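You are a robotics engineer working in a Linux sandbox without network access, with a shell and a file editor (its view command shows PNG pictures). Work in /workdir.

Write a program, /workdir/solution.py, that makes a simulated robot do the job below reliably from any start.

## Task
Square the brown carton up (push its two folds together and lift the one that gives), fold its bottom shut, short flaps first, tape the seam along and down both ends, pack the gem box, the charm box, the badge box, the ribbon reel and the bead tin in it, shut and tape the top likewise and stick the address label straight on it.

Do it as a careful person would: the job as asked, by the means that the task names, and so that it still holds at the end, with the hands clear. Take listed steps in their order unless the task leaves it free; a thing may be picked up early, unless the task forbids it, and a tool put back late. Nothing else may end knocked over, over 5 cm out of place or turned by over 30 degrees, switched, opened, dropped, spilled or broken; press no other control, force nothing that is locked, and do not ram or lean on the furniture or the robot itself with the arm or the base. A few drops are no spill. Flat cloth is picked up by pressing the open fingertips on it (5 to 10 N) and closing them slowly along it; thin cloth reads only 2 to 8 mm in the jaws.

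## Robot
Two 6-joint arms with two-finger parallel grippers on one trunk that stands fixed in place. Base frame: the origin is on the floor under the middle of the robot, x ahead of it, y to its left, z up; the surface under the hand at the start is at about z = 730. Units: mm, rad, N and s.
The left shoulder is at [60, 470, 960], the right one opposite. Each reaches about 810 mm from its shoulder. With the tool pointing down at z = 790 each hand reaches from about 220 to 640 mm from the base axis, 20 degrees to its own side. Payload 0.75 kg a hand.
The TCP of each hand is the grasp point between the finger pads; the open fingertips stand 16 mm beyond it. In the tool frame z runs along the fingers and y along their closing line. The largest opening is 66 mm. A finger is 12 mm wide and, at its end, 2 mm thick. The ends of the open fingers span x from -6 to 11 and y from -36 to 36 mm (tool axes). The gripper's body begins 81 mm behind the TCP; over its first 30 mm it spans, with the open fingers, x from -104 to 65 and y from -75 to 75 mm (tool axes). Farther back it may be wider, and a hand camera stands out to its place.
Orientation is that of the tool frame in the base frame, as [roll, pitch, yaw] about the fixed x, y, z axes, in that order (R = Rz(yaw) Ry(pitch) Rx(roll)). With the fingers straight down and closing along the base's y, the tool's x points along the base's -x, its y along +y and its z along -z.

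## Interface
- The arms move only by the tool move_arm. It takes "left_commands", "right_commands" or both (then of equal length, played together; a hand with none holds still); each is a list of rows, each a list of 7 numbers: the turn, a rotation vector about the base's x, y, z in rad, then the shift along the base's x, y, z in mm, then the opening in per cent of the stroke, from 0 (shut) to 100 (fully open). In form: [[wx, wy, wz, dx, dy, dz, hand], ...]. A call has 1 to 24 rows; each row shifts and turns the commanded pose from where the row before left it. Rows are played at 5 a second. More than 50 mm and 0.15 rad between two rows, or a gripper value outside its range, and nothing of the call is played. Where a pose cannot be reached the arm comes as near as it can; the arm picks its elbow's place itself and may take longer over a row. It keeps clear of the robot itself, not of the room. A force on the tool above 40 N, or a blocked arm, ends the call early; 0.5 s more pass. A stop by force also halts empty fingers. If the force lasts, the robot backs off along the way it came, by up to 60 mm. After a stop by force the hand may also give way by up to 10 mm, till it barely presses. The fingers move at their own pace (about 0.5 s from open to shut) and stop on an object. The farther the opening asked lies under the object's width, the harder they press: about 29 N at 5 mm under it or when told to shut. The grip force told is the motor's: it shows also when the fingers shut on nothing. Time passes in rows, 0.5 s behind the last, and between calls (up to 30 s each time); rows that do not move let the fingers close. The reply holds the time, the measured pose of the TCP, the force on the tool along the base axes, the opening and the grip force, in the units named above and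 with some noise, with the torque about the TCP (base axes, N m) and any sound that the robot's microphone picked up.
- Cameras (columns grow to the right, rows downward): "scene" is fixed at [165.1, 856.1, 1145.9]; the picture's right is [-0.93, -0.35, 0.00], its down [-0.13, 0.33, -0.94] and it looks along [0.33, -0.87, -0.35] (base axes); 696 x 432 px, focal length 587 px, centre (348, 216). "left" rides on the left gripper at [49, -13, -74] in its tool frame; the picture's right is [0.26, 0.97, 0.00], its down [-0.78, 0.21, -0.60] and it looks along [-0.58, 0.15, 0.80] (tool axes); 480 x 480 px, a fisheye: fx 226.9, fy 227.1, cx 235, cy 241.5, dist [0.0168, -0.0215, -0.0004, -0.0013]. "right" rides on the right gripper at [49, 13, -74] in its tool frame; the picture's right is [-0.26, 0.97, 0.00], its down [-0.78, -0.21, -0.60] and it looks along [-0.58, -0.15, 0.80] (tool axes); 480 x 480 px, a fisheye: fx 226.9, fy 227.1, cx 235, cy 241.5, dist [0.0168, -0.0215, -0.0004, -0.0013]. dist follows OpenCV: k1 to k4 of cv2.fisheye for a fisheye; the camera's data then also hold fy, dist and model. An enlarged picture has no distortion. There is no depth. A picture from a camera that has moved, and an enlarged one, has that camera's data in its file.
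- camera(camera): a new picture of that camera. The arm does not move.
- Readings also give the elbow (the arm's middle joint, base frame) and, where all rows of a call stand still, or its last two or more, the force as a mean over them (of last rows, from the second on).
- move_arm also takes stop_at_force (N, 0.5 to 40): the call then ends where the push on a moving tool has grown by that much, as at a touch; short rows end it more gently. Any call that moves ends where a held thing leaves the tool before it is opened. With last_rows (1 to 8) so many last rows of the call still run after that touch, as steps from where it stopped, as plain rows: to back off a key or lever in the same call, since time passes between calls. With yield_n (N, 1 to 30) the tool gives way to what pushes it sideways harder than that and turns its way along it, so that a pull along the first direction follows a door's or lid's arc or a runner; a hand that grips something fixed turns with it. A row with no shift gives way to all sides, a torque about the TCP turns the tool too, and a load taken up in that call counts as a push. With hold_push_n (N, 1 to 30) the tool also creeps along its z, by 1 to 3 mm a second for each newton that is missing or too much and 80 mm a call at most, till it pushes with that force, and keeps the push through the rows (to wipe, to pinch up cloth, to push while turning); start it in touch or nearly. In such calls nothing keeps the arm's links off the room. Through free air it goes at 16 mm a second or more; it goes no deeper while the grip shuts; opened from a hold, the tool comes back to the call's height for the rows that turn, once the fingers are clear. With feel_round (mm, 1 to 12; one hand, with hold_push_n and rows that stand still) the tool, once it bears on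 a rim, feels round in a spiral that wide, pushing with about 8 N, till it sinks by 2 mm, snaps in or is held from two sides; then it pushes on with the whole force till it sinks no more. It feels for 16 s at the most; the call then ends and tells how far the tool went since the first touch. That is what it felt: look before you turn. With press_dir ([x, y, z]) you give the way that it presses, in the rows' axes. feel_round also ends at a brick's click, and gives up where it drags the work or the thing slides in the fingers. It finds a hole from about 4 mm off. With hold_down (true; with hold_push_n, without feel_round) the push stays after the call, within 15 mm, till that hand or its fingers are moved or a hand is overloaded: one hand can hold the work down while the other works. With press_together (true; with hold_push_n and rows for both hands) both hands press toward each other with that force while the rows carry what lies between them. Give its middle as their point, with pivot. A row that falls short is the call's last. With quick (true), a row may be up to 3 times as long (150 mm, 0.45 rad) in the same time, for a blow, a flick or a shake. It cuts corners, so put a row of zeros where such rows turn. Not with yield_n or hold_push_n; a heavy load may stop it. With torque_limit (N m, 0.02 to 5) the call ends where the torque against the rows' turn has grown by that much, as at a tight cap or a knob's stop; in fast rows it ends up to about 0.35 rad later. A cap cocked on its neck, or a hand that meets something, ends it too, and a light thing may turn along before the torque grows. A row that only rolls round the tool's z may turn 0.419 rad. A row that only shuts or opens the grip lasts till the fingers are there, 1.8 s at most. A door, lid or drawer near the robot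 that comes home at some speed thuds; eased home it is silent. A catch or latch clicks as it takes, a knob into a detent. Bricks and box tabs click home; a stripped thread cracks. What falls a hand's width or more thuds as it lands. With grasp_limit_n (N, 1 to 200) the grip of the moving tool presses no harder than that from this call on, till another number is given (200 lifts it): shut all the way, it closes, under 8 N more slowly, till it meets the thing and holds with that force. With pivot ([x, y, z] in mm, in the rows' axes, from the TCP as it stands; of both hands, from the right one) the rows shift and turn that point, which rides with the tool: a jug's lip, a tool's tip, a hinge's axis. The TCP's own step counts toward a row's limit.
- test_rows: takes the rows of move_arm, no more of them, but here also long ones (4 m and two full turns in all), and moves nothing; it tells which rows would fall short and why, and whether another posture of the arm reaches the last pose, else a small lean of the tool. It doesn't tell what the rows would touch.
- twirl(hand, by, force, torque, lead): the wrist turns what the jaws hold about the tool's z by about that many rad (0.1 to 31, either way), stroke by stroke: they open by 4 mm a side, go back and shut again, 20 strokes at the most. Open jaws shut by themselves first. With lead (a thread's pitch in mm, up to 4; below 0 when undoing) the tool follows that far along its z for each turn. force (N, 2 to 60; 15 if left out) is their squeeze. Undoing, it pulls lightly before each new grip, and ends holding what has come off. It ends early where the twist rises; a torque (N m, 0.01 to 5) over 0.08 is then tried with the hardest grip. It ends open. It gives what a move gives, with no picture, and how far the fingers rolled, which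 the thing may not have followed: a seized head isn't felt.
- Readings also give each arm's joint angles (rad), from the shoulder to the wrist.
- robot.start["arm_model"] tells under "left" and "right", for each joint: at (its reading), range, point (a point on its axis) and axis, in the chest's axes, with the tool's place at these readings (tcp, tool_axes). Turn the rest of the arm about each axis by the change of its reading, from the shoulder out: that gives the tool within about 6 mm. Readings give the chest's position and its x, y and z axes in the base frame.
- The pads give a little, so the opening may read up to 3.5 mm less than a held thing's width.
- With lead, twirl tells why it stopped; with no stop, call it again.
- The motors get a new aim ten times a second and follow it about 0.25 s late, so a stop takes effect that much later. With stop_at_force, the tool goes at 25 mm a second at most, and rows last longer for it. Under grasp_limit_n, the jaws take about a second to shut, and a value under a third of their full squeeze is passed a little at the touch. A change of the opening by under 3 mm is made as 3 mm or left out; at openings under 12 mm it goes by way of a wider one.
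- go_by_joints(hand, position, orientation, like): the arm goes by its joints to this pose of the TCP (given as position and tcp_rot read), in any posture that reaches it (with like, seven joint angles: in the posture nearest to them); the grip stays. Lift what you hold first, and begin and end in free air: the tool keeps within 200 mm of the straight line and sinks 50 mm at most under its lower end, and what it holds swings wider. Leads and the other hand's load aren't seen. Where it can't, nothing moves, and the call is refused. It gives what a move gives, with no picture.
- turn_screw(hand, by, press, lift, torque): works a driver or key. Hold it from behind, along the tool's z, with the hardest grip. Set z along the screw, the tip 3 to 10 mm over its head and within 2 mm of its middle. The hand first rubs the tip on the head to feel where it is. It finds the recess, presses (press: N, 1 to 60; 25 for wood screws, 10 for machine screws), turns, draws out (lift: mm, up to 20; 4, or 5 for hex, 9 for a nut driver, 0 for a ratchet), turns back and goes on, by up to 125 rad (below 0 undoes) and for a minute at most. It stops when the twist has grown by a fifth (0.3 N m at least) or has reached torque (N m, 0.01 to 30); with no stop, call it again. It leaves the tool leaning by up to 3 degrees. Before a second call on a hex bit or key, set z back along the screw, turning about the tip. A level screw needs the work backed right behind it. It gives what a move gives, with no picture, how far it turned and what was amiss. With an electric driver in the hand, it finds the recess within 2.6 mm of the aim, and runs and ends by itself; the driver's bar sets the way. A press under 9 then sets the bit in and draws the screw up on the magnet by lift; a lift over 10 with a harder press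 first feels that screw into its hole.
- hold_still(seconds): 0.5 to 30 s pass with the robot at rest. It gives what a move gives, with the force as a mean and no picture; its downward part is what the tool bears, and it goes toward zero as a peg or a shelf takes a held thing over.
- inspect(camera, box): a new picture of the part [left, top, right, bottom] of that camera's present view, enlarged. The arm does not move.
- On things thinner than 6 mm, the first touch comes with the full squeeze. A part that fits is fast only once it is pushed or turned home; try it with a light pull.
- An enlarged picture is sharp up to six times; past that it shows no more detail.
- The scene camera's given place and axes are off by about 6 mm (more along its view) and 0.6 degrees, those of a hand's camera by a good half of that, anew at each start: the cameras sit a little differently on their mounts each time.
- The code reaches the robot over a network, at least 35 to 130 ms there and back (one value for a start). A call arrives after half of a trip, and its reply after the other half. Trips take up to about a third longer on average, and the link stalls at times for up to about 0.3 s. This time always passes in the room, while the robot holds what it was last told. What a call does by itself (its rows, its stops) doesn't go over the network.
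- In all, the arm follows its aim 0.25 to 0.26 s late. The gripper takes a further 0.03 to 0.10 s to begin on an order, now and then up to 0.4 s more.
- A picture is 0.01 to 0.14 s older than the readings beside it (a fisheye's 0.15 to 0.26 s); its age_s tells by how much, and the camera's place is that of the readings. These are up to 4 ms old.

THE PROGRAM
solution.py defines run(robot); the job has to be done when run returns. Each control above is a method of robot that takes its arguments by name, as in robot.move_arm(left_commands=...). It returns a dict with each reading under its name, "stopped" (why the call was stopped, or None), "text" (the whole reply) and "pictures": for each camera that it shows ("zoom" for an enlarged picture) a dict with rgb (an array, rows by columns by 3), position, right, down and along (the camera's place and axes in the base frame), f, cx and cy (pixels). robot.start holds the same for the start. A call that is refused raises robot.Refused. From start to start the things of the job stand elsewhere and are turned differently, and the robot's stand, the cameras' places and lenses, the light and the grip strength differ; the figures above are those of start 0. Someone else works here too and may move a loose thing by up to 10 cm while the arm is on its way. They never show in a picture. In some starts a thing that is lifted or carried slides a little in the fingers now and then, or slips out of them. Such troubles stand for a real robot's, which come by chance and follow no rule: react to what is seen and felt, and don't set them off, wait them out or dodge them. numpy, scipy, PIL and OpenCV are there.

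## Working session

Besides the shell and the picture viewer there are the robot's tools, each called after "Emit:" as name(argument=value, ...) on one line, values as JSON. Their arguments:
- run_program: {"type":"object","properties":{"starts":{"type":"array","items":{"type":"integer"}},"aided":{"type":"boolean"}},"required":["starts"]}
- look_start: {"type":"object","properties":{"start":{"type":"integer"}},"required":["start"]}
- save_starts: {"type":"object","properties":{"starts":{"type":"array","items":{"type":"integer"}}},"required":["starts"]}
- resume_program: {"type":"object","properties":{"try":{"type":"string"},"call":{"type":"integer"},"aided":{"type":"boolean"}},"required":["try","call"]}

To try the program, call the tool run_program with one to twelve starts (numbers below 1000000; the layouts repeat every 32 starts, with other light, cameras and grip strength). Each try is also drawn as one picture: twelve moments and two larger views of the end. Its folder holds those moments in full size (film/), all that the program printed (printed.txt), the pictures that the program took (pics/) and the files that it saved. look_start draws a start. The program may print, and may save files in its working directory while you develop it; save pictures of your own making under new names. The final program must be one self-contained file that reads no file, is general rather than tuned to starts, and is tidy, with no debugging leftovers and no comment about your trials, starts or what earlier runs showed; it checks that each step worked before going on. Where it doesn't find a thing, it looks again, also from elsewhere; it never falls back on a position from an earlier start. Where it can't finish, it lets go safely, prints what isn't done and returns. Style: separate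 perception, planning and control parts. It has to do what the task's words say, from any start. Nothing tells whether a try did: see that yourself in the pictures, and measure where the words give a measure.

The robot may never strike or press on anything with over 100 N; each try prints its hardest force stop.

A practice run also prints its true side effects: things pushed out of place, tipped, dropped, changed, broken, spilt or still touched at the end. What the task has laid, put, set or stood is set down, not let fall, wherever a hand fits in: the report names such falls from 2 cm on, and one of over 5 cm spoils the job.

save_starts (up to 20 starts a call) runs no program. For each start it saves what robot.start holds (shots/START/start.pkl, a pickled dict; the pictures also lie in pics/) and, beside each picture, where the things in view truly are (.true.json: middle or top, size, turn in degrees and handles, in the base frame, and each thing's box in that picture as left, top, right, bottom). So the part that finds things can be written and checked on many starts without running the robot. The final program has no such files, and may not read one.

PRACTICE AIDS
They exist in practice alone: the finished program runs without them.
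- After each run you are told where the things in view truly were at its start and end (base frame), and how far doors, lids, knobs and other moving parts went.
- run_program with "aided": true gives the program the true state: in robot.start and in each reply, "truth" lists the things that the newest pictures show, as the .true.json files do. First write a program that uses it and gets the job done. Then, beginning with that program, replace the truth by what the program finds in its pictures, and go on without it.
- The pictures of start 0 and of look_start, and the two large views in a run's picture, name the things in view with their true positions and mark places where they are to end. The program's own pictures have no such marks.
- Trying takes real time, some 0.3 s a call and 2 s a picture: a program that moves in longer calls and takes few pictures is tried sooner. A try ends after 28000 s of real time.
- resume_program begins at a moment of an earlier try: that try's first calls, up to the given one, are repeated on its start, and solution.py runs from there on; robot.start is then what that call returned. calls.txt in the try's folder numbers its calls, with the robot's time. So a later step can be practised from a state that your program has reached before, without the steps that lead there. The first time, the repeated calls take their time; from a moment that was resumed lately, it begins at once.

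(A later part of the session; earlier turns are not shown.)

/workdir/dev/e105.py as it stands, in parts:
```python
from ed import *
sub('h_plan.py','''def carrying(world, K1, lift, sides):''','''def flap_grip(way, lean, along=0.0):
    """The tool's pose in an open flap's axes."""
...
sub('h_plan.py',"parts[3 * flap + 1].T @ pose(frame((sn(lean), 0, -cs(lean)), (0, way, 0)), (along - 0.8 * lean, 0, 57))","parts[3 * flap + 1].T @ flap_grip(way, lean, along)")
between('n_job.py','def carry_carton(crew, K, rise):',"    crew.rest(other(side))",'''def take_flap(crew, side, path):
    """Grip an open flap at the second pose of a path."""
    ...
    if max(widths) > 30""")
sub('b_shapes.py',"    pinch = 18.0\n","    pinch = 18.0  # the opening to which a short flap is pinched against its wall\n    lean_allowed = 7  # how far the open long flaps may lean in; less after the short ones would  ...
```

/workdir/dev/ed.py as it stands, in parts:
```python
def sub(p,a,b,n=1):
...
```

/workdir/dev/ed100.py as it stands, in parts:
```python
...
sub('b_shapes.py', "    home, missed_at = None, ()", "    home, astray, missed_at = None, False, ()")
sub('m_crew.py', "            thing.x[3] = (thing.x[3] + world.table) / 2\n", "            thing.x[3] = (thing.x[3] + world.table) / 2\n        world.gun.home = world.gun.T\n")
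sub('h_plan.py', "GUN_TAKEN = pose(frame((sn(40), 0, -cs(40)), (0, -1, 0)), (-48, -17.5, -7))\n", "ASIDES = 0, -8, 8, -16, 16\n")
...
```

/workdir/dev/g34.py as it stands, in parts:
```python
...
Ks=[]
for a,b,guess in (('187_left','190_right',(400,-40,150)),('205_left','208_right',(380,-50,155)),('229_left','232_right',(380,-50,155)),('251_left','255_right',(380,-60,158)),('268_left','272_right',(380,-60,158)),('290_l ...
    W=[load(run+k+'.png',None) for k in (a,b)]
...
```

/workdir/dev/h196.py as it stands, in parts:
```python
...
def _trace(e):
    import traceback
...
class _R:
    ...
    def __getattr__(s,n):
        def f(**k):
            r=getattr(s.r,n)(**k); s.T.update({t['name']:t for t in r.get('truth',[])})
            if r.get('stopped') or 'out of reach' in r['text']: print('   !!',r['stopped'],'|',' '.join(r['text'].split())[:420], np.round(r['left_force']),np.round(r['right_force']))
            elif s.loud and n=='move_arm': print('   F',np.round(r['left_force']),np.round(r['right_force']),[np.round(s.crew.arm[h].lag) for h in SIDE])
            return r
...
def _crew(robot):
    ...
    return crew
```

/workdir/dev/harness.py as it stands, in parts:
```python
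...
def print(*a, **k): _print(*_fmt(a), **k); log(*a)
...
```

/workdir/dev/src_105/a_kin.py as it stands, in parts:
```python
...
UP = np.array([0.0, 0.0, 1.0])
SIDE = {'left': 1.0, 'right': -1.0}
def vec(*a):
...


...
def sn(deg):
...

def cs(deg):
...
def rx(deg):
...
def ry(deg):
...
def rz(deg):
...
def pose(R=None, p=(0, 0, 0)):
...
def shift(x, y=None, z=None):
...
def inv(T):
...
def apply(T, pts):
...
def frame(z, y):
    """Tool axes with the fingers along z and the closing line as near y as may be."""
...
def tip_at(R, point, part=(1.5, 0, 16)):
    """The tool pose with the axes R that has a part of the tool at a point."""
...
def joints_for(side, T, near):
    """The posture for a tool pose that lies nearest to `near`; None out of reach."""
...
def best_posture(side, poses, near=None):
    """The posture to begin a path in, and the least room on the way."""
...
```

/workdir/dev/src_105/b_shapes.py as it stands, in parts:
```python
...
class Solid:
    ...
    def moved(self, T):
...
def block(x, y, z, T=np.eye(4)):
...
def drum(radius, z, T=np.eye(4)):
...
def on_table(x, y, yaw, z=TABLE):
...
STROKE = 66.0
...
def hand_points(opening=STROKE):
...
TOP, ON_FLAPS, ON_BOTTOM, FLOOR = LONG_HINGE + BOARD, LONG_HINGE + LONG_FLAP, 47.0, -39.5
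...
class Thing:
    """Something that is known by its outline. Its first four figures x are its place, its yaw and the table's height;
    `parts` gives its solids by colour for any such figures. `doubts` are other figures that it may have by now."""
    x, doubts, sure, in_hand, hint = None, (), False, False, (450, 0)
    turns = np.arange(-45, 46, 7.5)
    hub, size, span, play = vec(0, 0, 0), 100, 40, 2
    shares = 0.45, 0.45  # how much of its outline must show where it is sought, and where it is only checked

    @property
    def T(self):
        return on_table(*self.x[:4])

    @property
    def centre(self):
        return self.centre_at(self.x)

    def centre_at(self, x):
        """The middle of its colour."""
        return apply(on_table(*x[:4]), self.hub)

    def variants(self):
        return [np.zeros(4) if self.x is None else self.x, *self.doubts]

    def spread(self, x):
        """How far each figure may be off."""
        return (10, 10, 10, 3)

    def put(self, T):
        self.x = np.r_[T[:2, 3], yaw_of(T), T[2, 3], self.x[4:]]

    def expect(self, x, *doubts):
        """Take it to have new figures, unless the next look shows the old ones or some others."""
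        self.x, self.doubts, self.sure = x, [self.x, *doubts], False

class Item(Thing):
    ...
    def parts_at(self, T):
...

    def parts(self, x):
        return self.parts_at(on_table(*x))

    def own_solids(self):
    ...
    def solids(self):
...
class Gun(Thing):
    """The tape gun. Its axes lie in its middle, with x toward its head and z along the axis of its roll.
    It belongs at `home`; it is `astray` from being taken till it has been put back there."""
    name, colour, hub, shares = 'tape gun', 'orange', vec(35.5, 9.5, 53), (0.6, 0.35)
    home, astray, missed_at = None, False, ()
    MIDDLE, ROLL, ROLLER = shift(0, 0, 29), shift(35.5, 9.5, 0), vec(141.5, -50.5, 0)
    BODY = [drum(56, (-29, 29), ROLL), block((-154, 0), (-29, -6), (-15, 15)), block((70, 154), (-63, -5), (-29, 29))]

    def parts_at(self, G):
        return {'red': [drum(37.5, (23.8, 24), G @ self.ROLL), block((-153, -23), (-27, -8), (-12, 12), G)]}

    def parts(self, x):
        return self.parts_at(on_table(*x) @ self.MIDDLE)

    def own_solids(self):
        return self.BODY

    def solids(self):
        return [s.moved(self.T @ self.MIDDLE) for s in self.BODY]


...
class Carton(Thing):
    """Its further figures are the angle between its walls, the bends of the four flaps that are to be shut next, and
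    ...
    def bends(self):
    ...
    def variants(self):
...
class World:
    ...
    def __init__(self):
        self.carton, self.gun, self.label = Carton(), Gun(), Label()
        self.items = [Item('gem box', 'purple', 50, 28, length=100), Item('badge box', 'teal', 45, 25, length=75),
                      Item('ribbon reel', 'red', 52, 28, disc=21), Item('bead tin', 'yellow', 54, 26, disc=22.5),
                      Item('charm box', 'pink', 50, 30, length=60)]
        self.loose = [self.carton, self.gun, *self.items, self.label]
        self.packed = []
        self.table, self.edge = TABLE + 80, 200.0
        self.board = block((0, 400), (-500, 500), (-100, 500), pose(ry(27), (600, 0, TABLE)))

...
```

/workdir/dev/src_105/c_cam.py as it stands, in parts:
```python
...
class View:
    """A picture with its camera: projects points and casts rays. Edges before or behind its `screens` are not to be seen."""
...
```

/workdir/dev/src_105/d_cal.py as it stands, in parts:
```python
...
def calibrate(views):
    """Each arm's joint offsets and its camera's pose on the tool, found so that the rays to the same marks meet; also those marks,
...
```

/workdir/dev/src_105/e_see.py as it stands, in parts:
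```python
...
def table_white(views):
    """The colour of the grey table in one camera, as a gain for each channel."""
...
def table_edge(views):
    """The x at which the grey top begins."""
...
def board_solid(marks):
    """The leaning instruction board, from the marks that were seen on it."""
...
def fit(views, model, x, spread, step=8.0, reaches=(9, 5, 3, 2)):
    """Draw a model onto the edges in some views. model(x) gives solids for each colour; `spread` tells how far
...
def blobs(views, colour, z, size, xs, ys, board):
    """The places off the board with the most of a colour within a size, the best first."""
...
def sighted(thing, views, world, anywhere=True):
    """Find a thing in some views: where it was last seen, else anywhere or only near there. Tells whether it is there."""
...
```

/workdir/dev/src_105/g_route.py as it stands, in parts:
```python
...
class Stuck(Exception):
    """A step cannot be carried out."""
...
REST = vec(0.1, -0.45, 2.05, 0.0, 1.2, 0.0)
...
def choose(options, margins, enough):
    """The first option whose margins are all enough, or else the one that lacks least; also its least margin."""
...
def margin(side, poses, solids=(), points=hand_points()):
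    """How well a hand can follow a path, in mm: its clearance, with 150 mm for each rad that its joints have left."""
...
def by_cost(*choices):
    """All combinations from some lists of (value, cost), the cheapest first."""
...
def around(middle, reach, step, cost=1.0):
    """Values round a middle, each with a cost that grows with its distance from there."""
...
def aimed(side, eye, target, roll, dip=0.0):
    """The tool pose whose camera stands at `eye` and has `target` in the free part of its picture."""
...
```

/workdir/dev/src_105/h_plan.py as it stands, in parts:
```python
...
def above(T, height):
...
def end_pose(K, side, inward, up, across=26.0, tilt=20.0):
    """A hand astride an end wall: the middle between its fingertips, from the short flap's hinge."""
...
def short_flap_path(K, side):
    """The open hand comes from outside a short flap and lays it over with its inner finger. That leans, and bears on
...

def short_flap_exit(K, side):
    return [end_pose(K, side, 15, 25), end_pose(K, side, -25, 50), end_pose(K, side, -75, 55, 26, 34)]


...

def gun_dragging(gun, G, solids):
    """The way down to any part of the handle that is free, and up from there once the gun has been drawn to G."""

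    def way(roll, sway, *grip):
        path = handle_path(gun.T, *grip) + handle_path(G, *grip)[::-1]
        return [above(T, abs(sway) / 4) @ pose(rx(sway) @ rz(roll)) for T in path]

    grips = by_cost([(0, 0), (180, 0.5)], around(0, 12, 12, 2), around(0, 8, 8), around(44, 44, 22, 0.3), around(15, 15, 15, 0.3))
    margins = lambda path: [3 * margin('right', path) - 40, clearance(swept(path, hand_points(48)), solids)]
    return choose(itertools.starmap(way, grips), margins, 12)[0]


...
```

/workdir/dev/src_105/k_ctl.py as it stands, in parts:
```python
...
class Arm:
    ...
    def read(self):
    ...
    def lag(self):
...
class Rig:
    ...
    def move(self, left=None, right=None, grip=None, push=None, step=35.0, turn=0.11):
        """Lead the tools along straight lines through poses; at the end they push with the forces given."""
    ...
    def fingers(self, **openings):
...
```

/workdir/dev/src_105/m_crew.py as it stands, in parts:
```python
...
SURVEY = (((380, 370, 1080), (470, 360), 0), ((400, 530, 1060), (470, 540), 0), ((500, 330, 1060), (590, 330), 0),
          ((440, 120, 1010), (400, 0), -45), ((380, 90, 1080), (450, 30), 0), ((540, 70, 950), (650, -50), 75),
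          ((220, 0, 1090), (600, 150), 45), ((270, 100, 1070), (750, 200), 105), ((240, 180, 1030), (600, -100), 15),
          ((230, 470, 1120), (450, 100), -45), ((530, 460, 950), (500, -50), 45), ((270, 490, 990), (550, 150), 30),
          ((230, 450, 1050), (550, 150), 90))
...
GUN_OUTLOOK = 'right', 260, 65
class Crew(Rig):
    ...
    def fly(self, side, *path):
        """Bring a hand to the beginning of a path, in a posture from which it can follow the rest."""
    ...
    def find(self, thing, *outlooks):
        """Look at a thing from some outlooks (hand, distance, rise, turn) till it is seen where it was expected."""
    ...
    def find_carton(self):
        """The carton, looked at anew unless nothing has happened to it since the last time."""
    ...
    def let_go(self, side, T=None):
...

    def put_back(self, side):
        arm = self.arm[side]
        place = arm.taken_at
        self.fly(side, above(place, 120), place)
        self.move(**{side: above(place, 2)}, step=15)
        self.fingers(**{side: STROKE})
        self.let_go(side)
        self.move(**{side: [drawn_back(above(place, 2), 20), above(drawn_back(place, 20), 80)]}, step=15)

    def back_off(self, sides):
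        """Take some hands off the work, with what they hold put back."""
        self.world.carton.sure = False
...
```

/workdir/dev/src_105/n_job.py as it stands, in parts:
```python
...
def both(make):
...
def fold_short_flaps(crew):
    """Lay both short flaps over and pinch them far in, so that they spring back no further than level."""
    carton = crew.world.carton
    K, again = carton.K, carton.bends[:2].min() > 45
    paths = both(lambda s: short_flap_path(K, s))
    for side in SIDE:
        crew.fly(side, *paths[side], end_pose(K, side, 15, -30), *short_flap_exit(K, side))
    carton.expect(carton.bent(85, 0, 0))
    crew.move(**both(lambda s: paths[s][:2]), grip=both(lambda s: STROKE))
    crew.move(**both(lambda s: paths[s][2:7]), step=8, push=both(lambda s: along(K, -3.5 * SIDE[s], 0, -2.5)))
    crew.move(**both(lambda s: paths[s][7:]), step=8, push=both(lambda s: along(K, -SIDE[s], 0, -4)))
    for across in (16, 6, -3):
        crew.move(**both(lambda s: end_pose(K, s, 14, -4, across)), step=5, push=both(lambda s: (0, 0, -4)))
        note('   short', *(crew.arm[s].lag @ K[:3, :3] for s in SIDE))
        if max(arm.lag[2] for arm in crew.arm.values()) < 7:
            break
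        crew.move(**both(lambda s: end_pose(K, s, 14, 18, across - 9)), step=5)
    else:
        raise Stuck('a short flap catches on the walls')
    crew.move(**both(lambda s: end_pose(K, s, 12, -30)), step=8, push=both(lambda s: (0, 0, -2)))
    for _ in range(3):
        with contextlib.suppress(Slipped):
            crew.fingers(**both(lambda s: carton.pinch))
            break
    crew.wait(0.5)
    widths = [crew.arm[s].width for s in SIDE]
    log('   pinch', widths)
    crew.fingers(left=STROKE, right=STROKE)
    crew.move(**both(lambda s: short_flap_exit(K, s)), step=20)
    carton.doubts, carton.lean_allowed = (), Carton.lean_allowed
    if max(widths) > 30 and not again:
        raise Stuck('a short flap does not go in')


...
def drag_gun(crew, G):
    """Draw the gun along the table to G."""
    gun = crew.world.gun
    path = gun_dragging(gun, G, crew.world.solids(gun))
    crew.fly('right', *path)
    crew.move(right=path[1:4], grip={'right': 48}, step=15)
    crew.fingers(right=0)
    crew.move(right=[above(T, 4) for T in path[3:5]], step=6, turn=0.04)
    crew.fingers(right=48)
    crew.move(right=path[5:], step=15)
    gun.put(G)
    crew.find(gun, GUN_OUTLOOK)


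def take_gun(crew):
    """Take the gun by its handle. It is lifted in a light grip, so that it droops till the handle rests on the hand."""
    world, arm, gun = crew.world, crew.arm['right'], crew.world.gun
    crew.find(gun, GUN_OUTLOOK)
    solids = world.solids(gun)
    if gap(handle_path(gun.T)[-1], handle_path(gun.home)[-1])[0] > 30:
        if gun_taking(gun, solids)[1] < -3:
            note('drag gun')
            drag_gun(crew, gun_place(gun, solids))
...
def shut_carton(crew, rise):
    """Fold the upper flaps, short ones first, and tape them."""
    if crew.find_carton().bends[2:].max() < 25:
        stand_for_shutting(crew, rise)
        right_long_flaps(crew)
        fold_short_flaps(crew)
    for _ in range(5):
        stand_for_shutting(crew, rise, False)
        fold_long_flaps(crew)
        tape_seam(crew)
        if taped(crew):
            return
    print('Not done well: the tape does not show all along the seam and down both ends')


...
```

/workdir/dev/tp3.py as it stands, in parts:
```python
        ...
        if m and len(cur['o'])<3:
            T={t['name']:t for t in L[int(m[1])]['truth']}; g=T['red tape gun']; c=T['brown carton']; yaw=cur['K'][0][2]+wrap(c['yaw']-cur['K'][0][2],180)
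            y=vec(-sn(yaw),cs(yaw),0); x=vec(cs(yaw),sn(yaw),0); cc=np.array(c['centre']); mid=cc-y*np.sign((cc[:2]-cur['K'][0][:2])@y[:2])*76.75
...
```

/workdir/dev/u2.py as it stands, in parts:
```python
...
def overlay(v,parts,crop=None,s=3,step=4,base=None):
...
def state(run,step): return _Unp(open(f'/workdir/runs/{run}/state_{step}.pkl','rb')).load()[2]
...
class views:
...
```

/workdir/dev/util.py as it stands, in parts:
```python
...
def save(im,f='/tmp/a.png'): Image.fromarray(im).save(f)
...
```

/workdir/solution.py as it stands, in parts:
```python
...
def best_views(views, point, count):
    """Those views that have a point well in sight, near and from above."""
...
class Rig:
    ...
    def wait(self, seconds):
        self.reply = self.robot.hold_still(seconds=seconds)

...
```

```bash
cd /workdir/dev; cat > e106.py <<'E'
from ed import *
sub('b_shapes.py','''    It belongs at `home`; it is `astray` from being taken till it has been put back there."""''','''    It belongs at `home`; it is `astray` from being taken till it has been put back there.
    Where it has come to stand on the rim of its roll, it has two more figures: its roll and its pitch."""''')
sub('b_shapes.py','''    def parts(self, x):
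        return self.parts_at(on_table(*x) @ self.MIDDLE)
''','''    @property
    def on_rim(self):
        return len(self.x) > 4

    def middle(self, x):
        if len(x) == 4:
            return on_table(*x) @ self.MIDDLE
        return on_table(*x[:4]) @ pose(ry(x[5]) @ rx(x[4]), (35.5, 0, 56)) @ inv(self.ROLL)

    def spread(self, x):
        return (10, 10, 10, 3, 3, 8)[:len(x)]

    def parts(self, x):
        G = self.middle(x)
        if len(x) == 4:
            return self.parts_at(G)
        return {'red': self.parts_at(G)['red'][1:], 'orange': [drum(56, (-24, 24), G @ self.ROLL)]}
''')
sub('b_shapes.py','''        return [s.moved(self.T @ self.MIDDLE) for s in self.BODY]''','''        return [s.moved(self.middle(self.x)) for s in self.BODY]''')
sub('h_plan.py','''def gun_dragging(''','''def gun_tipping(gun, solids):
    """The shut right hand's way to tip a gun that stands on its rim back onto its plate; and its figures then."""
    way = np.sign(gun.x[4])
    edge = gun.T @ shift(35.5, 29 * way, 0)
    tips = [(0, -80 * way, 170), (0, -75 * way, 96)] + [rx(-way * a) @ (0, -53 * way, 96) for a in range(0, 61, 10)]
    tips.append(tips[-1] + 70 * UP)

    def path(lean, tilt, roll):
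        R = rx(way * lean) @ frame((sn(tilt), 0, -cs(tilt)), (0, -1, 0)) @ rz(roll)
        return [edge @ tip_at(R, tip) for tip in tips]

    leanings = by_cost(around(20, 20, 10), around(30, 30, 15), around(0, 90, 45))
    best = choose(itertools.starmap(path, leanings), lambda p: [margin('right', p, solids, hand_points(0))], 12)[0]
    flat = edge @ shift(0, 56 * way, 0) @ inv(Gun.ROLL)
    return best, np.r_[flat[:2, 3], gun.x[2:4]]


def gun_dragging(''')
sub('h_plan.py','''def short_flap_exit(''','''def end_stop_path(K, side):
    """In place of that, the hand stands against the end wall, so that the other one cannot shove the carton away."""
    first, *rest = short_flap_path(K, side)
    return [first] + [end_pose(K, side, -43, -15)] * len(rest)


def short_flap_exit(''')
sub('n_job.py','''def take_gun(crew):''','''def find_gun(crew):
    """Find the gun, and lay it flat again where it has slipped from the hand and stands on its rim."""
    gun = crew.world.gun
    try:
        crew.find(gun, GUN_OUTLOOK)
    except Stuck:
        gun.doubts = [np.r_[gun.x[:4], more] for more in ((), (90, 0), (-90, 0))]
        crew.find(gun, (*GUN_OUTLOOK, -30), (*GUN_OUTLOOK, 30))
    if gun.on_rim:
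        path, flat = gun_tipping(gun, crew.world.solids(gun))
        crew.fly('right', *path)
        crew.fingers(right=0)
        crew.move(right=path[1], step=15)
        crew.move(right=path[2:-1], step=6)
        crew.move(right=path[-1], step=15)
        gun.expect(flat)
        crew.find(gun, GUN_OUTLOOK)
    if gun.on_rim:
        raise Stuck('the tape gun does not lie down')


def take_gun(crew):''')
sub('n_job.py','''crew.world.gun
    crew.find(gun, GUN_OUTLOOK)
    solids''','''crew.world.gun
    find_gun(crew)
    solids''')
sub('n_job.py','''    K, again = carton.K, carton.bends[:2].min() > 45
    paths = both(lambda s: short_flap_path(K, s))
''','''    K, folded = carton.K, [side for side, bend in zip(SIDE, carton.bends) if bend > 45]
    stops = folded if len(folded) == 1 else []
    paths = both(lambda s: (end_stop_path if s in stops else short_flap_path)(K, s))
''')
sub('n_job.py','''    for across in (16, 6, -3):
''','''    for side in stops:
        crew.move(**{side: [end_pose(K, side, -43, 25), end_pose(K, side, 14, 20, 16)]}, step=10)
    for across in (16, 6, -3):
''')
sub('n_job.py','''    carton.doubts, carton.lean_allowed = (), Carton.lean_allowed
    if max(widths) > 30 and not again:
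        raise Stuck('a short flap does not go in')
''','''    carton.doubts = [np.r_[carton.x[:5], bends, carton.x[7:]] for bends in ((85, 0), (0, 85), (0, 0))]
    carton.lean_allowed = Carton.lean_allowed
    if max(widths) > 30 and not folded:
        raise Stuck('a short flap does not go in')
    if crew.find_carton().bends[:2].min() < 45:
        raise Stuck('a short flap still stands')
''')
sub('n_job.py','''    """Fold the upper flaps, short ones first, and tape them."""
''','''    """Fold the upper flaps, short ones first, and tape them."""
    if crew.arm['right'].holds:
        crew.put_back('right')
''')
sub('m_crew.py','''    def put_back(self, side):
''','''    def feel_down(self, side, place):
        """Lower what a hand holds toward a place till the table bears it; tells the hand's pose then."""
        for height in range(70, 0, -6):
            self.move(**{side: above(place, height)}, step=6)
            if self.arm[side].lag[2] > 8:
                break
        return above(place, height + self.arm[side].lag[2])

    def put_back(self, side):
''')
sub('m_crew.py','''        self.move(**{side: above(place, 2)}, step=15)
        self.fingers(**{side: STROKE})
        self.let_go(side)
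''','''        try:
            self.move(**{side: above(place, 2)}, step=15)
        except Stuck:  # a thing that has slid in the fingers comes down early
            place = self.feel_down(side, place)
        self.fingers(**{side: STROKE})
        self.let_go(side)
''')
E
python3 e106.py; grep -n "^SIDE" ../src/*.py
cat > g36.py <<'E'
exec(open('u2.py').read())
import base64
NF='/tmp/nominal.pkl'
if not os.path.exists(NF):
    vv=views('100_start132'); nominal={}
    for n in vv:
        kw,r=vv.L[n]; s=kw['camera']
        if s not in nominal:
            vv.c.reply=r; nominal[s]=inv(vv.c.arm[s].read)@View(dict(r['pictures'][s],rgb=np.zeros((2,2,3),np.uint8))).T
        if len(nominal)==2: break
    pickle.dump(nominal,open(NF,'wb'))
nominal=pickle.load(open(NF,'rb'))
def load(f,guess):
    side=f.split('_')[-1][:-4]; p=json.load(open(f[:-3]+'json')); p['rgb']=np.array(Image.open(f).convert('RGB')); v=View(p)
    T=v.T@inv(nominal[side]); v.side,v.opening,v.on_tool=side,66,nominal[side]
    v.q=joints_for(side,T,guess) if guess is not None else best_posture(side,[T],REST)[0]; return v
def setup(name):
    files=sorted(glob.glob(f'/workdir/runs/{name}/pics/*.png'),key=lambda f:int(os.path.basename(f).split('_')[0]))[3:]
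    cf=f'/tmp/cal_{name}.pkl'; c=state('100_start132','square'); w=c.world
    V=[];i=0
    for side in ('right','left'):
        m=vec(1,SIDE[side],1)
        for eye,target,roll in SURVEY:
            V.append(load(files[i],joints_for(side,aimed(side,eye*m,(*target,750)*m,roll*SIDE[side]),REST))); i+=1
    if not os.path.exists(cf): pickle.dump(calibrate(V),open(cf,'wb'))
    found,marks,rays=pickle.load(open(cf,'rb'))
    for s,a in c.arm.items(): a.offsets,a.camera=found[s]; a.white=table_white([v for v in V if v.side==s])
    for v in V: c.arm[v.side].place(v)
    w.board=board_solid(marks); w.edge=table_edge(V); w.table=730.5
    def get(f):
        v=load(f if '/' in f else f'/workdir/runs/{name}/pics/{f}.png',None); c.arm[v.side].place(v); v.screens=[w.aisle]; return v
    return c,V,files,get,marks
def dump(c,marks):
    w=c.world
    return base64.b64encode(pickle.dumps(dict(arms={s:(a.offsets,a.camera,a.white) for s,a in c.arm.items()},x=[t.x for t in w.loose],names=[t.name for t in w.loose],table=w.table,edge=w.edge,marks=marks))).decode()
E
cat > g37.py <<'E'
exec(open('g36.py').read())
n=sys.argv[1]; c,V,files,get,marks=setup('105_start'+n); w=c.world
I={'241':[(506,368,-128),(377,311,-159),(649,259,90),(455,186,0),(568,231,0)],'234':[(373,451,99),(493,551,-12),(591,493,-174),(337,330,0),(476,433,0)]}[n]
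for t in w.items: t.x=vec(*I[['gem box','charm box','badge box','ribbon reel','bead tin'].index(t.name)],w.table)
w.label.x=vec(*{'241':(417,-503,3),'234':(505,-348,18)}[n],w.table); w.gun.x=vec(*{'241':(450,-335,1),'234':(450,-195,1)}[n],w.table)
for t in (w.label,w.gun): print(t.name,sighted(t,V,w),t.x)
if n=='241':
    w.carton.x=vec(414,7,156,w.table,90,90,90,90,90,ON_FLAPS); w.carton.doubts=(); open('st241.txt','w').write(dump(c,marks)); g=w.gun; x0=g.x.copy()
    for pair in (('271_right','274_right'),('274_right','277_right'),('271_right',),('281_right','284_right')):
        g.x=x0.copy(); g.doubts=[np.r_[g.x[:4], more] for more in ((), (90, 0), (-90, 0))]
        print(pair,sighted(g,[get(f) for f in pair],w),g.x,round(g.match.share,2),g.match.hits)
        if g.on_rim:
            p,flat=gun_tipping(g,w.solids(g)); print('   margin',margin('right',p,w.solids(g),hand_points(0)),flat,[apply(T,(1.5,0,16)).round() for T in p[:3]+p[-2:]],p[0][:3,2])
else:
    for pair in (('224_left','227_right'),('240_left','243_right'),('256_left','261_right'),('204_left','208_right')):
        k=w.carton; k.x=vec(380,10,152,w.table,90,85,85,0,0,ON_FLAPS); k.doubts=[np.r_[k.x[:5], b, k.x[7:]] for b in ((85, 0), (0, 85), (0, 0))]
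        print(pair,sighted(k,[get(f) for f in pair],w),k.x.round(),round(k.match.share,2))
        if pair[0][:3]=='256': open('st234.txt','w').write(dump(c,marks))
E
(timeout 100 python3 g37.py 241 > /tmp/o241 2>&1 & timeout 100 python3 g37.py 234 > /tmp/o234 2>&1; wait); cat /tmp/o241 /tmp/o234
```

```text
../src/a_kin.py:23:SIDE = {'left': 1.0, 'right': -1.0}
address label True [ 417.15 -503.93    3.67  729.2 ]
tape gun True [ 497.78 -331.13    2.11  732.63]
('271_right', '274_right') False [ 497.78 -331.13    2.11  732.63] 0.94 450
('274_right', '277_right') False [ 497.78 -331.13    2.11  732.63] 0.94 450
('271_right',) True [ 409.78 -398.91  -11.43  730.04   84.15   -2.76] 0.81 68
   margin 19.8214226118007 [ 424.74 -324.91  -11.43  730.04] [array([ 434., -456.,  900.]), array([ 435., -451.,  826.]), array([ 440., -429.,  826.]), array([ 462., -322.,  824.]), array([ 462., -322.,  894.])] [ 0.32  0.27 -0.91]
('281_right', '284_right') False [ 497.78 -331.13    2.11  732.63] 0.81 68
address label True [ 514.44 -346.8    17.92  728.77]
tape gun True [ 459.39 -179.7     1.74  729.29]
('224_left', '227_right') True [317.  40. 153. 730.  90.  85.  -1.  -2.   4. 121.] 0.62
('240_left', '243_right') True [324.  36. 153. 730.  93.  85.  -1.  -0.   3. 121.] 0.48
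('256_left', '261_right') True [364.  -0. 152. 730.  89.  85.  -1.   2.   4. 121.] 0.81
('204_left', '208_right') True [369.  -2. 155. 731.  77.   0.  -2.   1.   5. 121.] 0.84
```

```bash
cd /workdir/dev; cat > g38.py <<'E'
exec(open('g36.py').read())
c,V,files,get,marks=setup('105_start241'); w=c.world; g=w.gun; ims=[]
W=[get(f) for f in ('271_right','274_right','277_right','281_right','284_right','287_right')]
x0=vec(417,-394,-11,730,90,0)
m=fit(W,g.parts,x0,g.spread(x0),6,(16,9,5,3,2)); print(m.x,m.share,m.hits)
for v in W:
    k=fit([v],g.parts,m.x,np.full(6,0.01),6); print(round(k.share,2),k.hits,[ (col,round(fit([v],lambda x:{col:g.parts(x)[col]},m.x,np.full(6,0.01),6).share,2)) for col in ('red','orange')])
print(blobs(W[:2],'orange',783,100,np.arange(w.edge-20,w.edge+520,5),np.arange(-700,700,5.),w.board))
ims=[overlay(v,g.parts(m.x),480,2) for v in W[:4]]+[overlay(v,g.parts(m.x),480,2,base='orange') for v in W[:4]]
Image.fromarray(np.vstack([np.hstack(ims[:4]),np.hstack(ims[4:])])).save('/tmp/o.png')
E
timeout 60 python3 g38.py
```

```text
[ 416.66 -394.6   -11.14  727.02   91.64    4.18] 0.37425742574257426 189
0.23 15 [('red', 0.0), ('orange', np.float64(0.23))]
0.36 43 [('red', np.float64(0.0)), ('orange', np.float64(0.49))]
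0.59 32 [('red', 0.0), ('orange', np.float64(0.59))]
0.5 69 [('red', np.float64(0.37)), ('orange', np.float64(0.57))]
0.0 0 [('red', 0.0), ('orange', np.float64(0.0))]
0.35 40 [('red', np.float64(0.52)), ('orange', np.float64(0.31))]
[array([ 459., -415.,  783.])]
```

View /tmp/o.png

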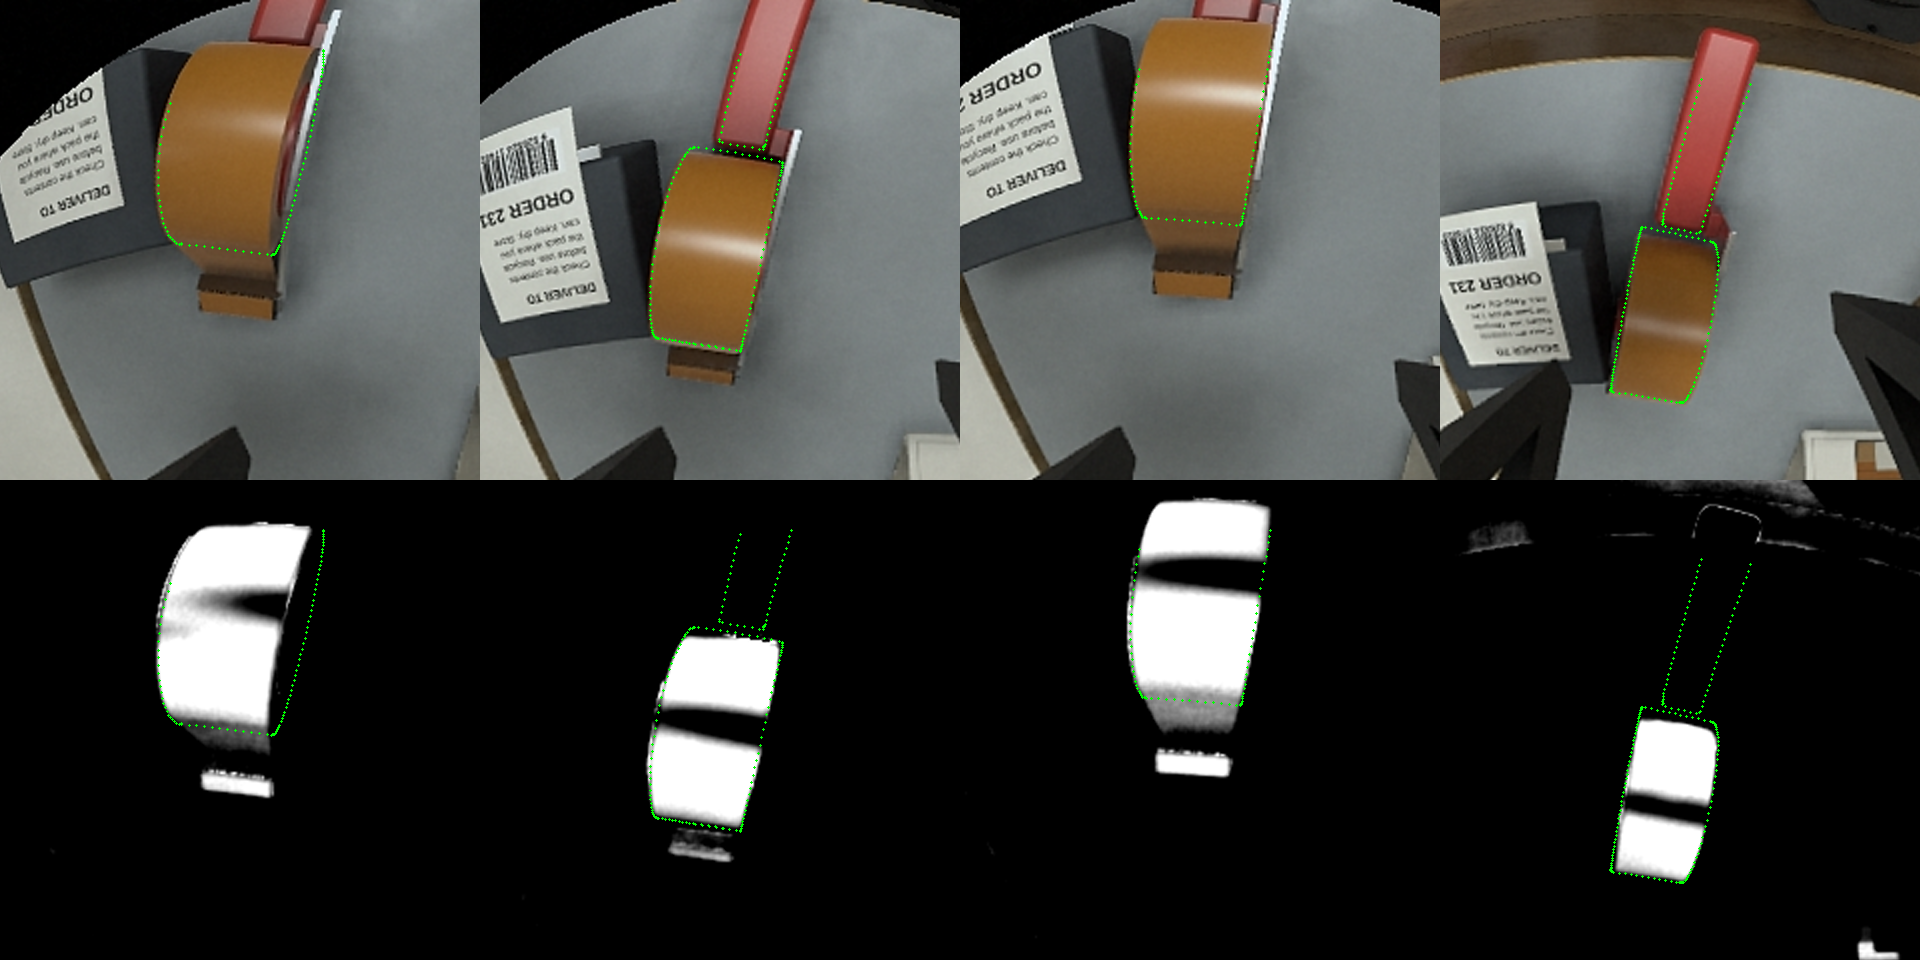

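```bash
cd /workdir/dev; cat > e107.py <<'E'
from ed import *
sub('b_shapes.py',"name, colour, hub, shares = 'tape gun', 'orange', vec(35.5, 9.5, 53), (0.6, 0.35)","name, colour, hub = 'tape gun', 'orange', vec(35.5, 9.5, 53)")
sub('b_shapes.py','''        return len(self.x) > 4
''','''        return self.x is not None and len(self.x) > 4

    @property
    def shares(self):
        return (0.35 if self.doubts or self.on_rim else 0.6), 0.35
''')
sub('b_shapes.py',"{'red': self.parts_at(G)['red'][1:], 'orange'","{'red': [block((-153, -23), (-27, -8), (-15, 15), G)], 'orange'")
E
python3 e107.py; sed -i "s/('281_right','284_right')):/('281_right','284_right'),('281_right','287_right')):/" g37.py; timeout 60 python3 g37.py 241
cat > x4.py <<'E'
def run(robot):
    crew=_crew(robot); T=crew.robot.T; g=crew.world.gun; crew.world.carton.sure=True
    crew.arm['left'].push=vec(0,0,-12); crew.arm['left'].idle=False; g.astray=True
    real=crew.find; n=[0]
    def find(t,*o):
        n[0]+=1
        if n[0]==1: raise Stuck('first look skipped')
        r=real(t,*o); print('found',t.x.round(),round(t.match.share,2),t.match.hits,T.get('red tape gun')); return r
    crew.find=find
    try:
        take_gun(crew); arm=crew.arm['right']; print('held',arm.width)
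        place=arm.taken_at; arm.taken_at=above(place,-28); crew.robot.loud=True
        crew.put_back('right'); crew.robot.loud=False; crew.find(g,GUN_OUTLOOK)
    except Stuck as e: print(e,_trace(e))
E
cat > mkx.sh <<'E'
cd /workdir/dev; (cat ../src/[a-y]_*.py; echo "_ST='$(cat st$1.txt)'"; cat h196.py $2) > ../solution.py; python3 -m py_compile ../solution.py
E
sh mkx.sh 241 x4.py
cat > g39.py <<'E'
exec(open('g36.py').read())
for name in sys.argv[1:]:
    try:
        c,V,files,get,marks=setup(name); w=c.world; k=w.carton
        C=[l.split() for l in open(f'/workdir/runs/{name}/calls.txt')]; cams=[i for i,l in enumerate(C) if l[3]=='camera']
        marks_=[i for i in range(90,len(C)-1) if C[i][3]=='hold_still' and C[i+1][3]=='move_arm' and float(C[i][1])-float(C[i-1][1])<1.35]
        for j,i in enumerate(marks_):
            a=[q for q,ci in enumerate(cams) if ci>i][0]; rise=ON_FLAPS if float(C[i][1])<620 else ON_BOTTOM
            W=[get(f) for f in files[a:a+2]]; res=[]
            k.x=vec(400,-30,152,w.table,90,85,85,0,0,rise); k.doubts=(); ok=sighted(k,W,w); s0=k.match.share*k.match.hits if ok else 0
            k.x=np.r_[k.x[:3]+(5,-5,4),w.table,90,85,85,0,0,rise]; x0=k.x
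            k.doubts=[np.r_[k.x[:5], b, k.x[7:]] for b in ((85, 0), (0, 85), (0, 0))]
            sc=[round(m.hits*m.share) for m in (fit(best_views(W,k.centre,4),k.parts,x,k.spread(x),2+k.size/25) for x in k.variants())]
            ok2=sighted(k,W,w); print(name,C[i][1],ok,ok2,k.x.round(),round(k.match.share,2),sc,'FLAG' if k.bends[:2].min()<45 else '',flush=True)
    except Exception as e: print(name,'ERR',repr(e),flush=True)
E
(OMP_NUM_THREADS=1 nice -n 15 python3 g39.py $(cd ../runs; ls -d 105_start* 102_start*) > /tmp/o39 2>&1 &)
```

```text
address label True [ 417.15 -503.93    3.67  729.2 ]
tape gun True [ 497.78 -331.13    2.11  732.63]
('271_right', '274_right') True [ 411.07 -398.08  -12.37  730.52  -96.02   -1.01] 0.55 101
   margin 16.95216900174455 [ 390.83 -490.39  -12.37  730.52] [array([ 457., -356.,  901.]), array([ 456., -361.,  827.]), array([ 451., -382.,  827.]), array([ 427., -489.,  824.]), array([ 427., -489.,  894.])] [ 0.42 -0.4  -0.81]
('274_right', '277_right') True [ 417.35 -394.82  -11.48  729.09   91.51    5.17] 0.58 106
   margin 18.864091283351854 [ 432.37 -320.83  -11.48  729.09] [array([ 442., -452.,  899.]), array([ 443., -447.,  825.]), array([ 447., -425.,  825.]), array([ 469., -318.,  823.]), array([ 469., -318.,  893.])] [ 0.32  0.27 -0.91]
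('271_right',) True [ 409.78 -398.91  -11.43  730.04   84.15   -2.76] 0.81 68
   margin 19.8214226118007 [ 424.74 -324.91  -11.43  730.04] [array([ 434., -456.,  900.]), array([ 435., -451.,  826.]), array([ 440., -429.,  826.]), array([ 462., -322.,  824.]), array([ 462., -322.,  894.])] [ 0.32  0.27 -0.91]
('281_right', '284_right') True [ 415.17 -395.27   -9.28  727.1    91.29    6.51] 0.74 128
   margin 16.882190240950194 [ 427.35 -320.76   -9.28  727.1 ] [array([ 442., -451.,  897.]), array([ 443., -446.,  823.]), array([ 446., -425.,  823.]), array([ 464., -316.,  821.]), array([ 464., -316.,  891.])] [ 0.31  0.28 -0.91]
('281_right', '287_right') True [ 417.26 -395.05  -10.4   727.3    91.82   -1.2 ] 0.47 117
   margin 17.07845811158245 [ 430.9  -320.79  -10.4   727.3 ] [array([ 443., -452.,  897.]), array([ 444., -447.,  823.]), array([ 448., -425.,  823.]), array([ 468., -317.,  821.]), array([ 468., -317.,  891.])] [ 0.31  0.28 -0.91]
```

Emit:
resume_program(try="105_start241", call=234, aided=true)

```text
start 241: the program ran to its end; ended at 476 s after 46 calls; force stops 0; side effects: oc carton back bottom is still touched; oc carton front bottom is still touched; picture: runs/106_start241/film.png
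truly, at the start (base frame, mm): brown carton middle [459.0, 4.0, 732.0], turned -82.0 degrees; gem box middle [506.0, 368.0, 744.0], turned -128.0 degrees; brown carton inside top [420.0, -2.0, 808.0], turned -82.0 degrees; charm box middle [377.0, 311.0, 745.0], turned -159.0 degrees; badge box middle [649.0, 259.0, 742.0], turned 90.0 degrees; ribbon reel middle [470.0, 170.0, 744.0], turned -107.0 degrees; bead tin middle [568.0, 231.0, 743.0], turned -24.0 degrees; address label middle [417.0, -503.0, 805.0], turned -86.0 degrees; brown carton left bottom flap middle [375.0, 27.0, 738.0], turned to 0.0 degrees (shut 90.0, open 0.0); brown carton left wall middle [454.0, 39.0, 738.0], turned to 2.0 degrees (shut 90.0, open 0.0); brown carton front bottom flap middle [376.0, -8.0, 732.0], turned to 0.0 degrees (shut 90.0, open 0.0); brown carton back bottom flap middle [398.0, -157.0, 741.0], turned to 0.0 degrees (shut 90.0, open 0.0); brown carton left top flap middle [534.0, 50.0, 738.0], turned to 0.0 degrees (shut 90.0, open 0.0); brown carton back wall middle [481.0, -145.0, 741.0], turned to 178.0 degrees (shut 90.0, open 0.0); brown carton front top flap middle [542.0, 16.0, 732.0], turned to 0.0 degrees (shut 90.0, open 0.0); brown carton back top flap middle [564.0, -133.0, 741.0], turned to 0.0 degrees (shut 90.0, open 0.0)
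truly, at the end (base frame, mm): brown carton middle [382.0, -130.0, 851.0], turned -34.0 degrees; gem box middle [506.0, 368.0, 744.0], turned -128.0 degrees; brown carton inside top [424.0, -66.0, 891.0], turned -34.0 degrees; charm box middle [377.0, 311.0, 745.0], turned -159.0 degrees; badge box middle [649.0, 259.0, 742.0], turned 90.0 degrees; ribbon reel middle [470.0, 180.0, 744.0], turned -105.0 degrees; bead tin middle [568.0, 231.0, 743.0], turned -24.0 degrees; address label middle [417.0, -503.0, 805.0], turned -87.0 degrees; brown carton left bottom flap middle [361.0, -22.0, 894.0], turned to 89.4 degrees (shut 90.0, open 0.0); brown carton back bottom flap middle [441.0, -30.0, 905.0], turned to 78.6 degrees (shut 90.0, open 0.0); brown carton left wall middle [329.0, -2.0, 851.0], turned to 92.3 degrees (shut 90.0, open 0.0); brown carton front bottom flap middle [403.0, -98.0, 903.0], turned to 81.3 degrees (shut 90.0, open 0.0); brown carton back wall middle [462.0, 2.0, 851.0], turned to 87.7 degrees (shut 90.0, open 0.0); brown carton right bottom flap middle [482.0, -106.0, 894.0], turned to 89.5 degrees (shut 90.0, open 0.0); brown carton back top flap middle [462.0, 2.0, 768.0], turned to -1.1 degrees (shut 90.0, open 0.0); brown carton front top flap middle [382.0, -128.0, 768.0], turned to 1.9 degrees (shut 90.0, open 0.0)
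truly, parts that move: brown carton left bottom flap turns from 90 (shut) to 0 (open) degrees: 0 at the start, 0 to 153.8 on the way, 89.4 at the end; brown carton left wall turns from 90 (shut) to 0 (open) degrees: 2 at the start, 2 to 134.2 on the way, 92.3 at the end; brown carton front bottom flap turns from 90 (shut) to 0 (open) degrees: 0 at the start, -1.6 to 90.5 on the way, 81.3 at the end; brown carton back bottom flap turns from 90 (shut) to 0 (open) degrees: 0 at the start, -1.7 to 90.4 on the way, 78.6 at the end; brown carton left top flap turns from 90 (shut) to 0 (open) degrees: 0 at the start, 0 to 0 on the way, -0 at the end; brown carton back wall turns from 90 (shut) to 0 (open) degrees: 178 at the start, 45.8 to 178 on the way, 87.7 at the end; brown carton front top flap turns from 90 (shut) to 0 (open) degrees: 0 at the start, -0.3 to 3.3 on the way, 1.9 at the end; brown carton back top flap turns from 90 (shut) to 0 (open) degrees: 0 at the start, -2 to 1 on the way, -1.1 at the end
found [ 418. -397.  -11.  729.   91.   -4.] 0.57 152 {'name': 'red tape gun', 'centre': [417.0, -394.0, 775.0], 'size': [307.0, 125.0, 58.0], 'yaw': -11.0, 'tilt': 90, 'foot_top_z': [694.0, 855.0], 'handles': [[328.0, -377.0, 746.0]]}
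found [ 429. -316.    0.  730.] 0.99 127 {'name': 'red tape gun', 'centre': [429.0, -315.0, 759.0], 'size': [307.0, 125.0, 58.0], 'yaw': 0.0, 'tilt': 0, 'foot_top_z': [730.0, 788.0], 'handles': [[335.0, -332.0, 759.0]]}
      unsettled right [2.9 2.7 2.7] [ 0.6 -0.8 -5.1 -6.9  3.8 -1.4]
gun width 22.0
   light 24.0 22.0
held 22.0
   F [-1. -0.  5.] [-8. -1.  2.] [array([ 1., -2.,  4.]), array([-68.,  -2., 107.])]
   F [ 0. -0.  4.] [-11.  -3.  31.] [array([ 1., -2.,  4.]), array([ -3.,  -2., 115.])]
   F [0. 1. 4.] [-7. -5. 18.] [array([ 1., -2.,  4.]), array([19.,  4., 24.])]
   F [0. 0. 5.] [ 4.  1. -6.] [array([ 1., -2.,  4.]), array([ 30.,  -2., -76.])]
found [ 492. -323.    7.  731.] 0.76 96 {'name': 'red tape gun', 'centre': [490.0, -316.0, 759.0], 'size': [307.0, 125.0, 58.0], 'yaw': -2.0, 'tilt': 0, 'foot_top_z': [730.0, 788.0], 'handles': [[396.0, -331.0, 759.0]]}
```

```bash
cat /tmp/o39
```

```text
102_start194 299.4 True True [423. -59. 144. 732.  89.  85.  85.  -1.   0. 121.] 0.87 [169, 142, 163, 143] 
102_start194 837.6 True True [419. -62. 148. 732.  88.  85.  85.   1.   1.  47.] 0.75 [94, 77, 90, 67] 
102_start197 318.6 True True [385. -28. 147. 732.  89.  85.  85.  -2.  -1. 121.] 0.72 [103, 77, 93, 70] 
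102_start197 931.0 True True [418. -31. 148. 732.  90.  85.  85.  -1.   0.  47.] 0.77 [102, 74, 79, 52] 
102_start200 321.1 True True [418. -55. 140. 731.  87.  85.  85.  -2.  -1. 121.] 0.76 [122, 98, 121, 101] 
102_start200 853.6 True True [421. -63. 147. 732.  87.  85.  85.  -1.   1.  47.] 0.7 [80, 68, 73, 55] 
102_start201 315.2 True True [401. -60. 142. 731.  90.  85.  85.  -1.  -1. 121.] 0.69 [126, 122, 125, 110] 
102_start201 864.0 True True [412. -48. 143. 731.  89.  85.  85.   1.   1.  47.] 0.81 [132, 104, 124, 83] 
102_start213 312.3 True True [366. -34. 148. 730.  88.  85.  85.  -2.  -3. 121.] 0.8 [136, 99, 120, 109] 
102_start213 865.8 True True [425. -18. 148. 730.  89.   2.  85.   0.  -0.  47.] 0.8 [124, 88, 131, 81] FLAG
102_start214 309.6 True True [357. -33. 147. 731.  88.  85.  85.  -1.  -1. 121.] 0.71 [103, 77, 93, 72] 
102_start214 871.6 True True [411. -17. 149. 732.  90.  85.  85.  -1.   1.  47.] 0.79 [133, 102, 123, 86] 
102_start215 332.7 True True [451. -80. 145. 729.  91.  85.  85.  -0.  -1. 121.] 0.81 [173, 137, 156, 138] 
102_start215 902.1 True True [420. -64. 149. 730.  88.  85.  85.   2.   1.  47.] 0.74 [103, 77, 103, 84] 
102_start220 328.6 True True [411. -60. 144. 731.  91.  85.  85.  -1.  -1. 121.] 0.81 [177, 144, 172, 126] 
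102_start220 891.9 True True [420. -52. 147. 731.  88.  85.  85.   1.   2.  47.] 0.81 [121, 98, 113, 91] 
102_start221 335.8 True True [417. -62. 146. 732.  89.  83.  85.  -1.  -1. 121.] 0.76 [153, 122, 148, 116] 
102_start221 1032.9 True True [412. -50. 147. 732.  88.  85.  85.  -0.   1.  47.] 0.73 [113, 106, 89, 97] 
102_start222 303.7 True True [416. -62. 144. 731.  88.  85.  85.  -2.  -1. 121.] 0.87 [196, 173, 179, 163] 
102_start222 830.4 True True [420. -63. 149. 731.  88.  85.  85.  -2.   0.  47.] 0.84 [136, 97, 131, 95] 
102_start223 418.9 True True [377. -35. 148. 732.  90.  85.  85.  -2.  -0. 121.] 0.85 [167, 127, 152, 126] 
102_start223 990.9 True True [427. -20. 147. 732.  88.  85.  85.  -0.   3.  47.] 0.78 [111, 77, 109, 81] 
105_start224 301.8 True True [423. -58. 145. 731.  89.   4.  85.  -2.   1. 121.] 0.71 [102, 101, 111, 92] FLAG
105_start224 826.6 True True [419. -64. 148. 732.  86.  85.  85.  -0.   2.  47.] 0.73 [86, 67, 72, 61] 
105_start225 309.6 True True [418. -54. 143. 731.  89.  85.  85.  -0.  -1. 121.] 0.6 [81, 77, 79, 66] 
105_start225 863.8 True True [419. -63. 147. 731.  90.  85.  85.   2.   2.  47.] 0.67 [74, 53, 69, 53] 
105_start227 305.4 True True [441. -76. 142. 731.  89.  85.  85.  -2.  -2. 121.] 0.93 [214, 175, 200, 167] 
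105_start227 929.4 True True [420. -61. 147. 731.  88.  85.  85.  -0.  -0.  47.] 0.86 [138, 105, 128, 101] 
105_start228 414.0 True True [377. -41. 154. 732.  90.   2.  84.  -2.  -2. 121.] 0.73 [129, 112, 133, 98] FLAG
105_start228 998.2 True True [424. -20. 148. 732.  87.  85.  85.  -1.   1.  47.] 0.82 [139, 99, 115, 88] 
105_start230 320.4 True True [415. -59. 143. 730.  88.  85.   0.  -1.   1. 121.] 0.7 [97, 115, 110, 91] FLAG
105_start230 874.1 True True [419. -65. 149. 730.  87.  85.   1.   1.   2.  47.] 0.71 [85, 98, 85, 77] FLAG
105_start231 309.6 True True [422. -55. 143. 731.  90.   2.  85.  -2.   0. 121.] 0.71 [113, 101, 123, 113] FLAG
105_start231 883.9 True True [418. -65. 148. 730.  91.   4.  85.  -1.   2.  47.] 0.74 [101, 92, 107, 81] FLAG
105_start234 346.6 True True [318.  40. 153. 730.  90.  85.  -0.  -2.   4. 121.] 0.61 [51, 53, 50, 53] FLAG
105_start235 280.4 True True [424. -60. 143. 730.  90.   4.  85.  -2.  -0. 121.] 0.62 [82, 77, 85, 73] FLAG
105_start235 859.3 True True [418. -66. 148. 730.  87.  85.  85.   1.   2.  47.] 0.65 [68, 63, 60, 54] 
105_start236 311.0 True True [367. -30. 148. 731.  89.  85.  85.  -0.  -0. 121.] 0.68 [103, 89, 98, 82] 
105_start236 909.0 True True [426. -19. 146. 731.  91.  85.  85.   1.   2.  47.] 0.75 [112, 87, 102, 87] 
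105_start237 317.4 True True [430. -58. 143. 731.  90.   3.  85.  -1.  -1. 121.] 0.82 [124, 113, 130, 105] FLAG
105_start237 865.5 True True [431. -64. 148. 732.  88.  85.  85.  -1.   1.  47.] 0.79 [84, 62, 83, 66] 
105_start241 316.5 True True [418. -56. 146. 732.  90.  85.  85.  -1.  -0. 121.] 0.86 [163, 129, 157, 118] 
105_start243 323.0 True True [363. -30. 147. 731.  92.  85.  85.  -2.  -1. 121.] 0.81 [139, 102, 128, 87] 
105_start243 890.9 True True [424. -13. 148. 731.  89.  85.  85.  -1.   1.  47.] 0.9 [164, 115, 151, 104] 
```

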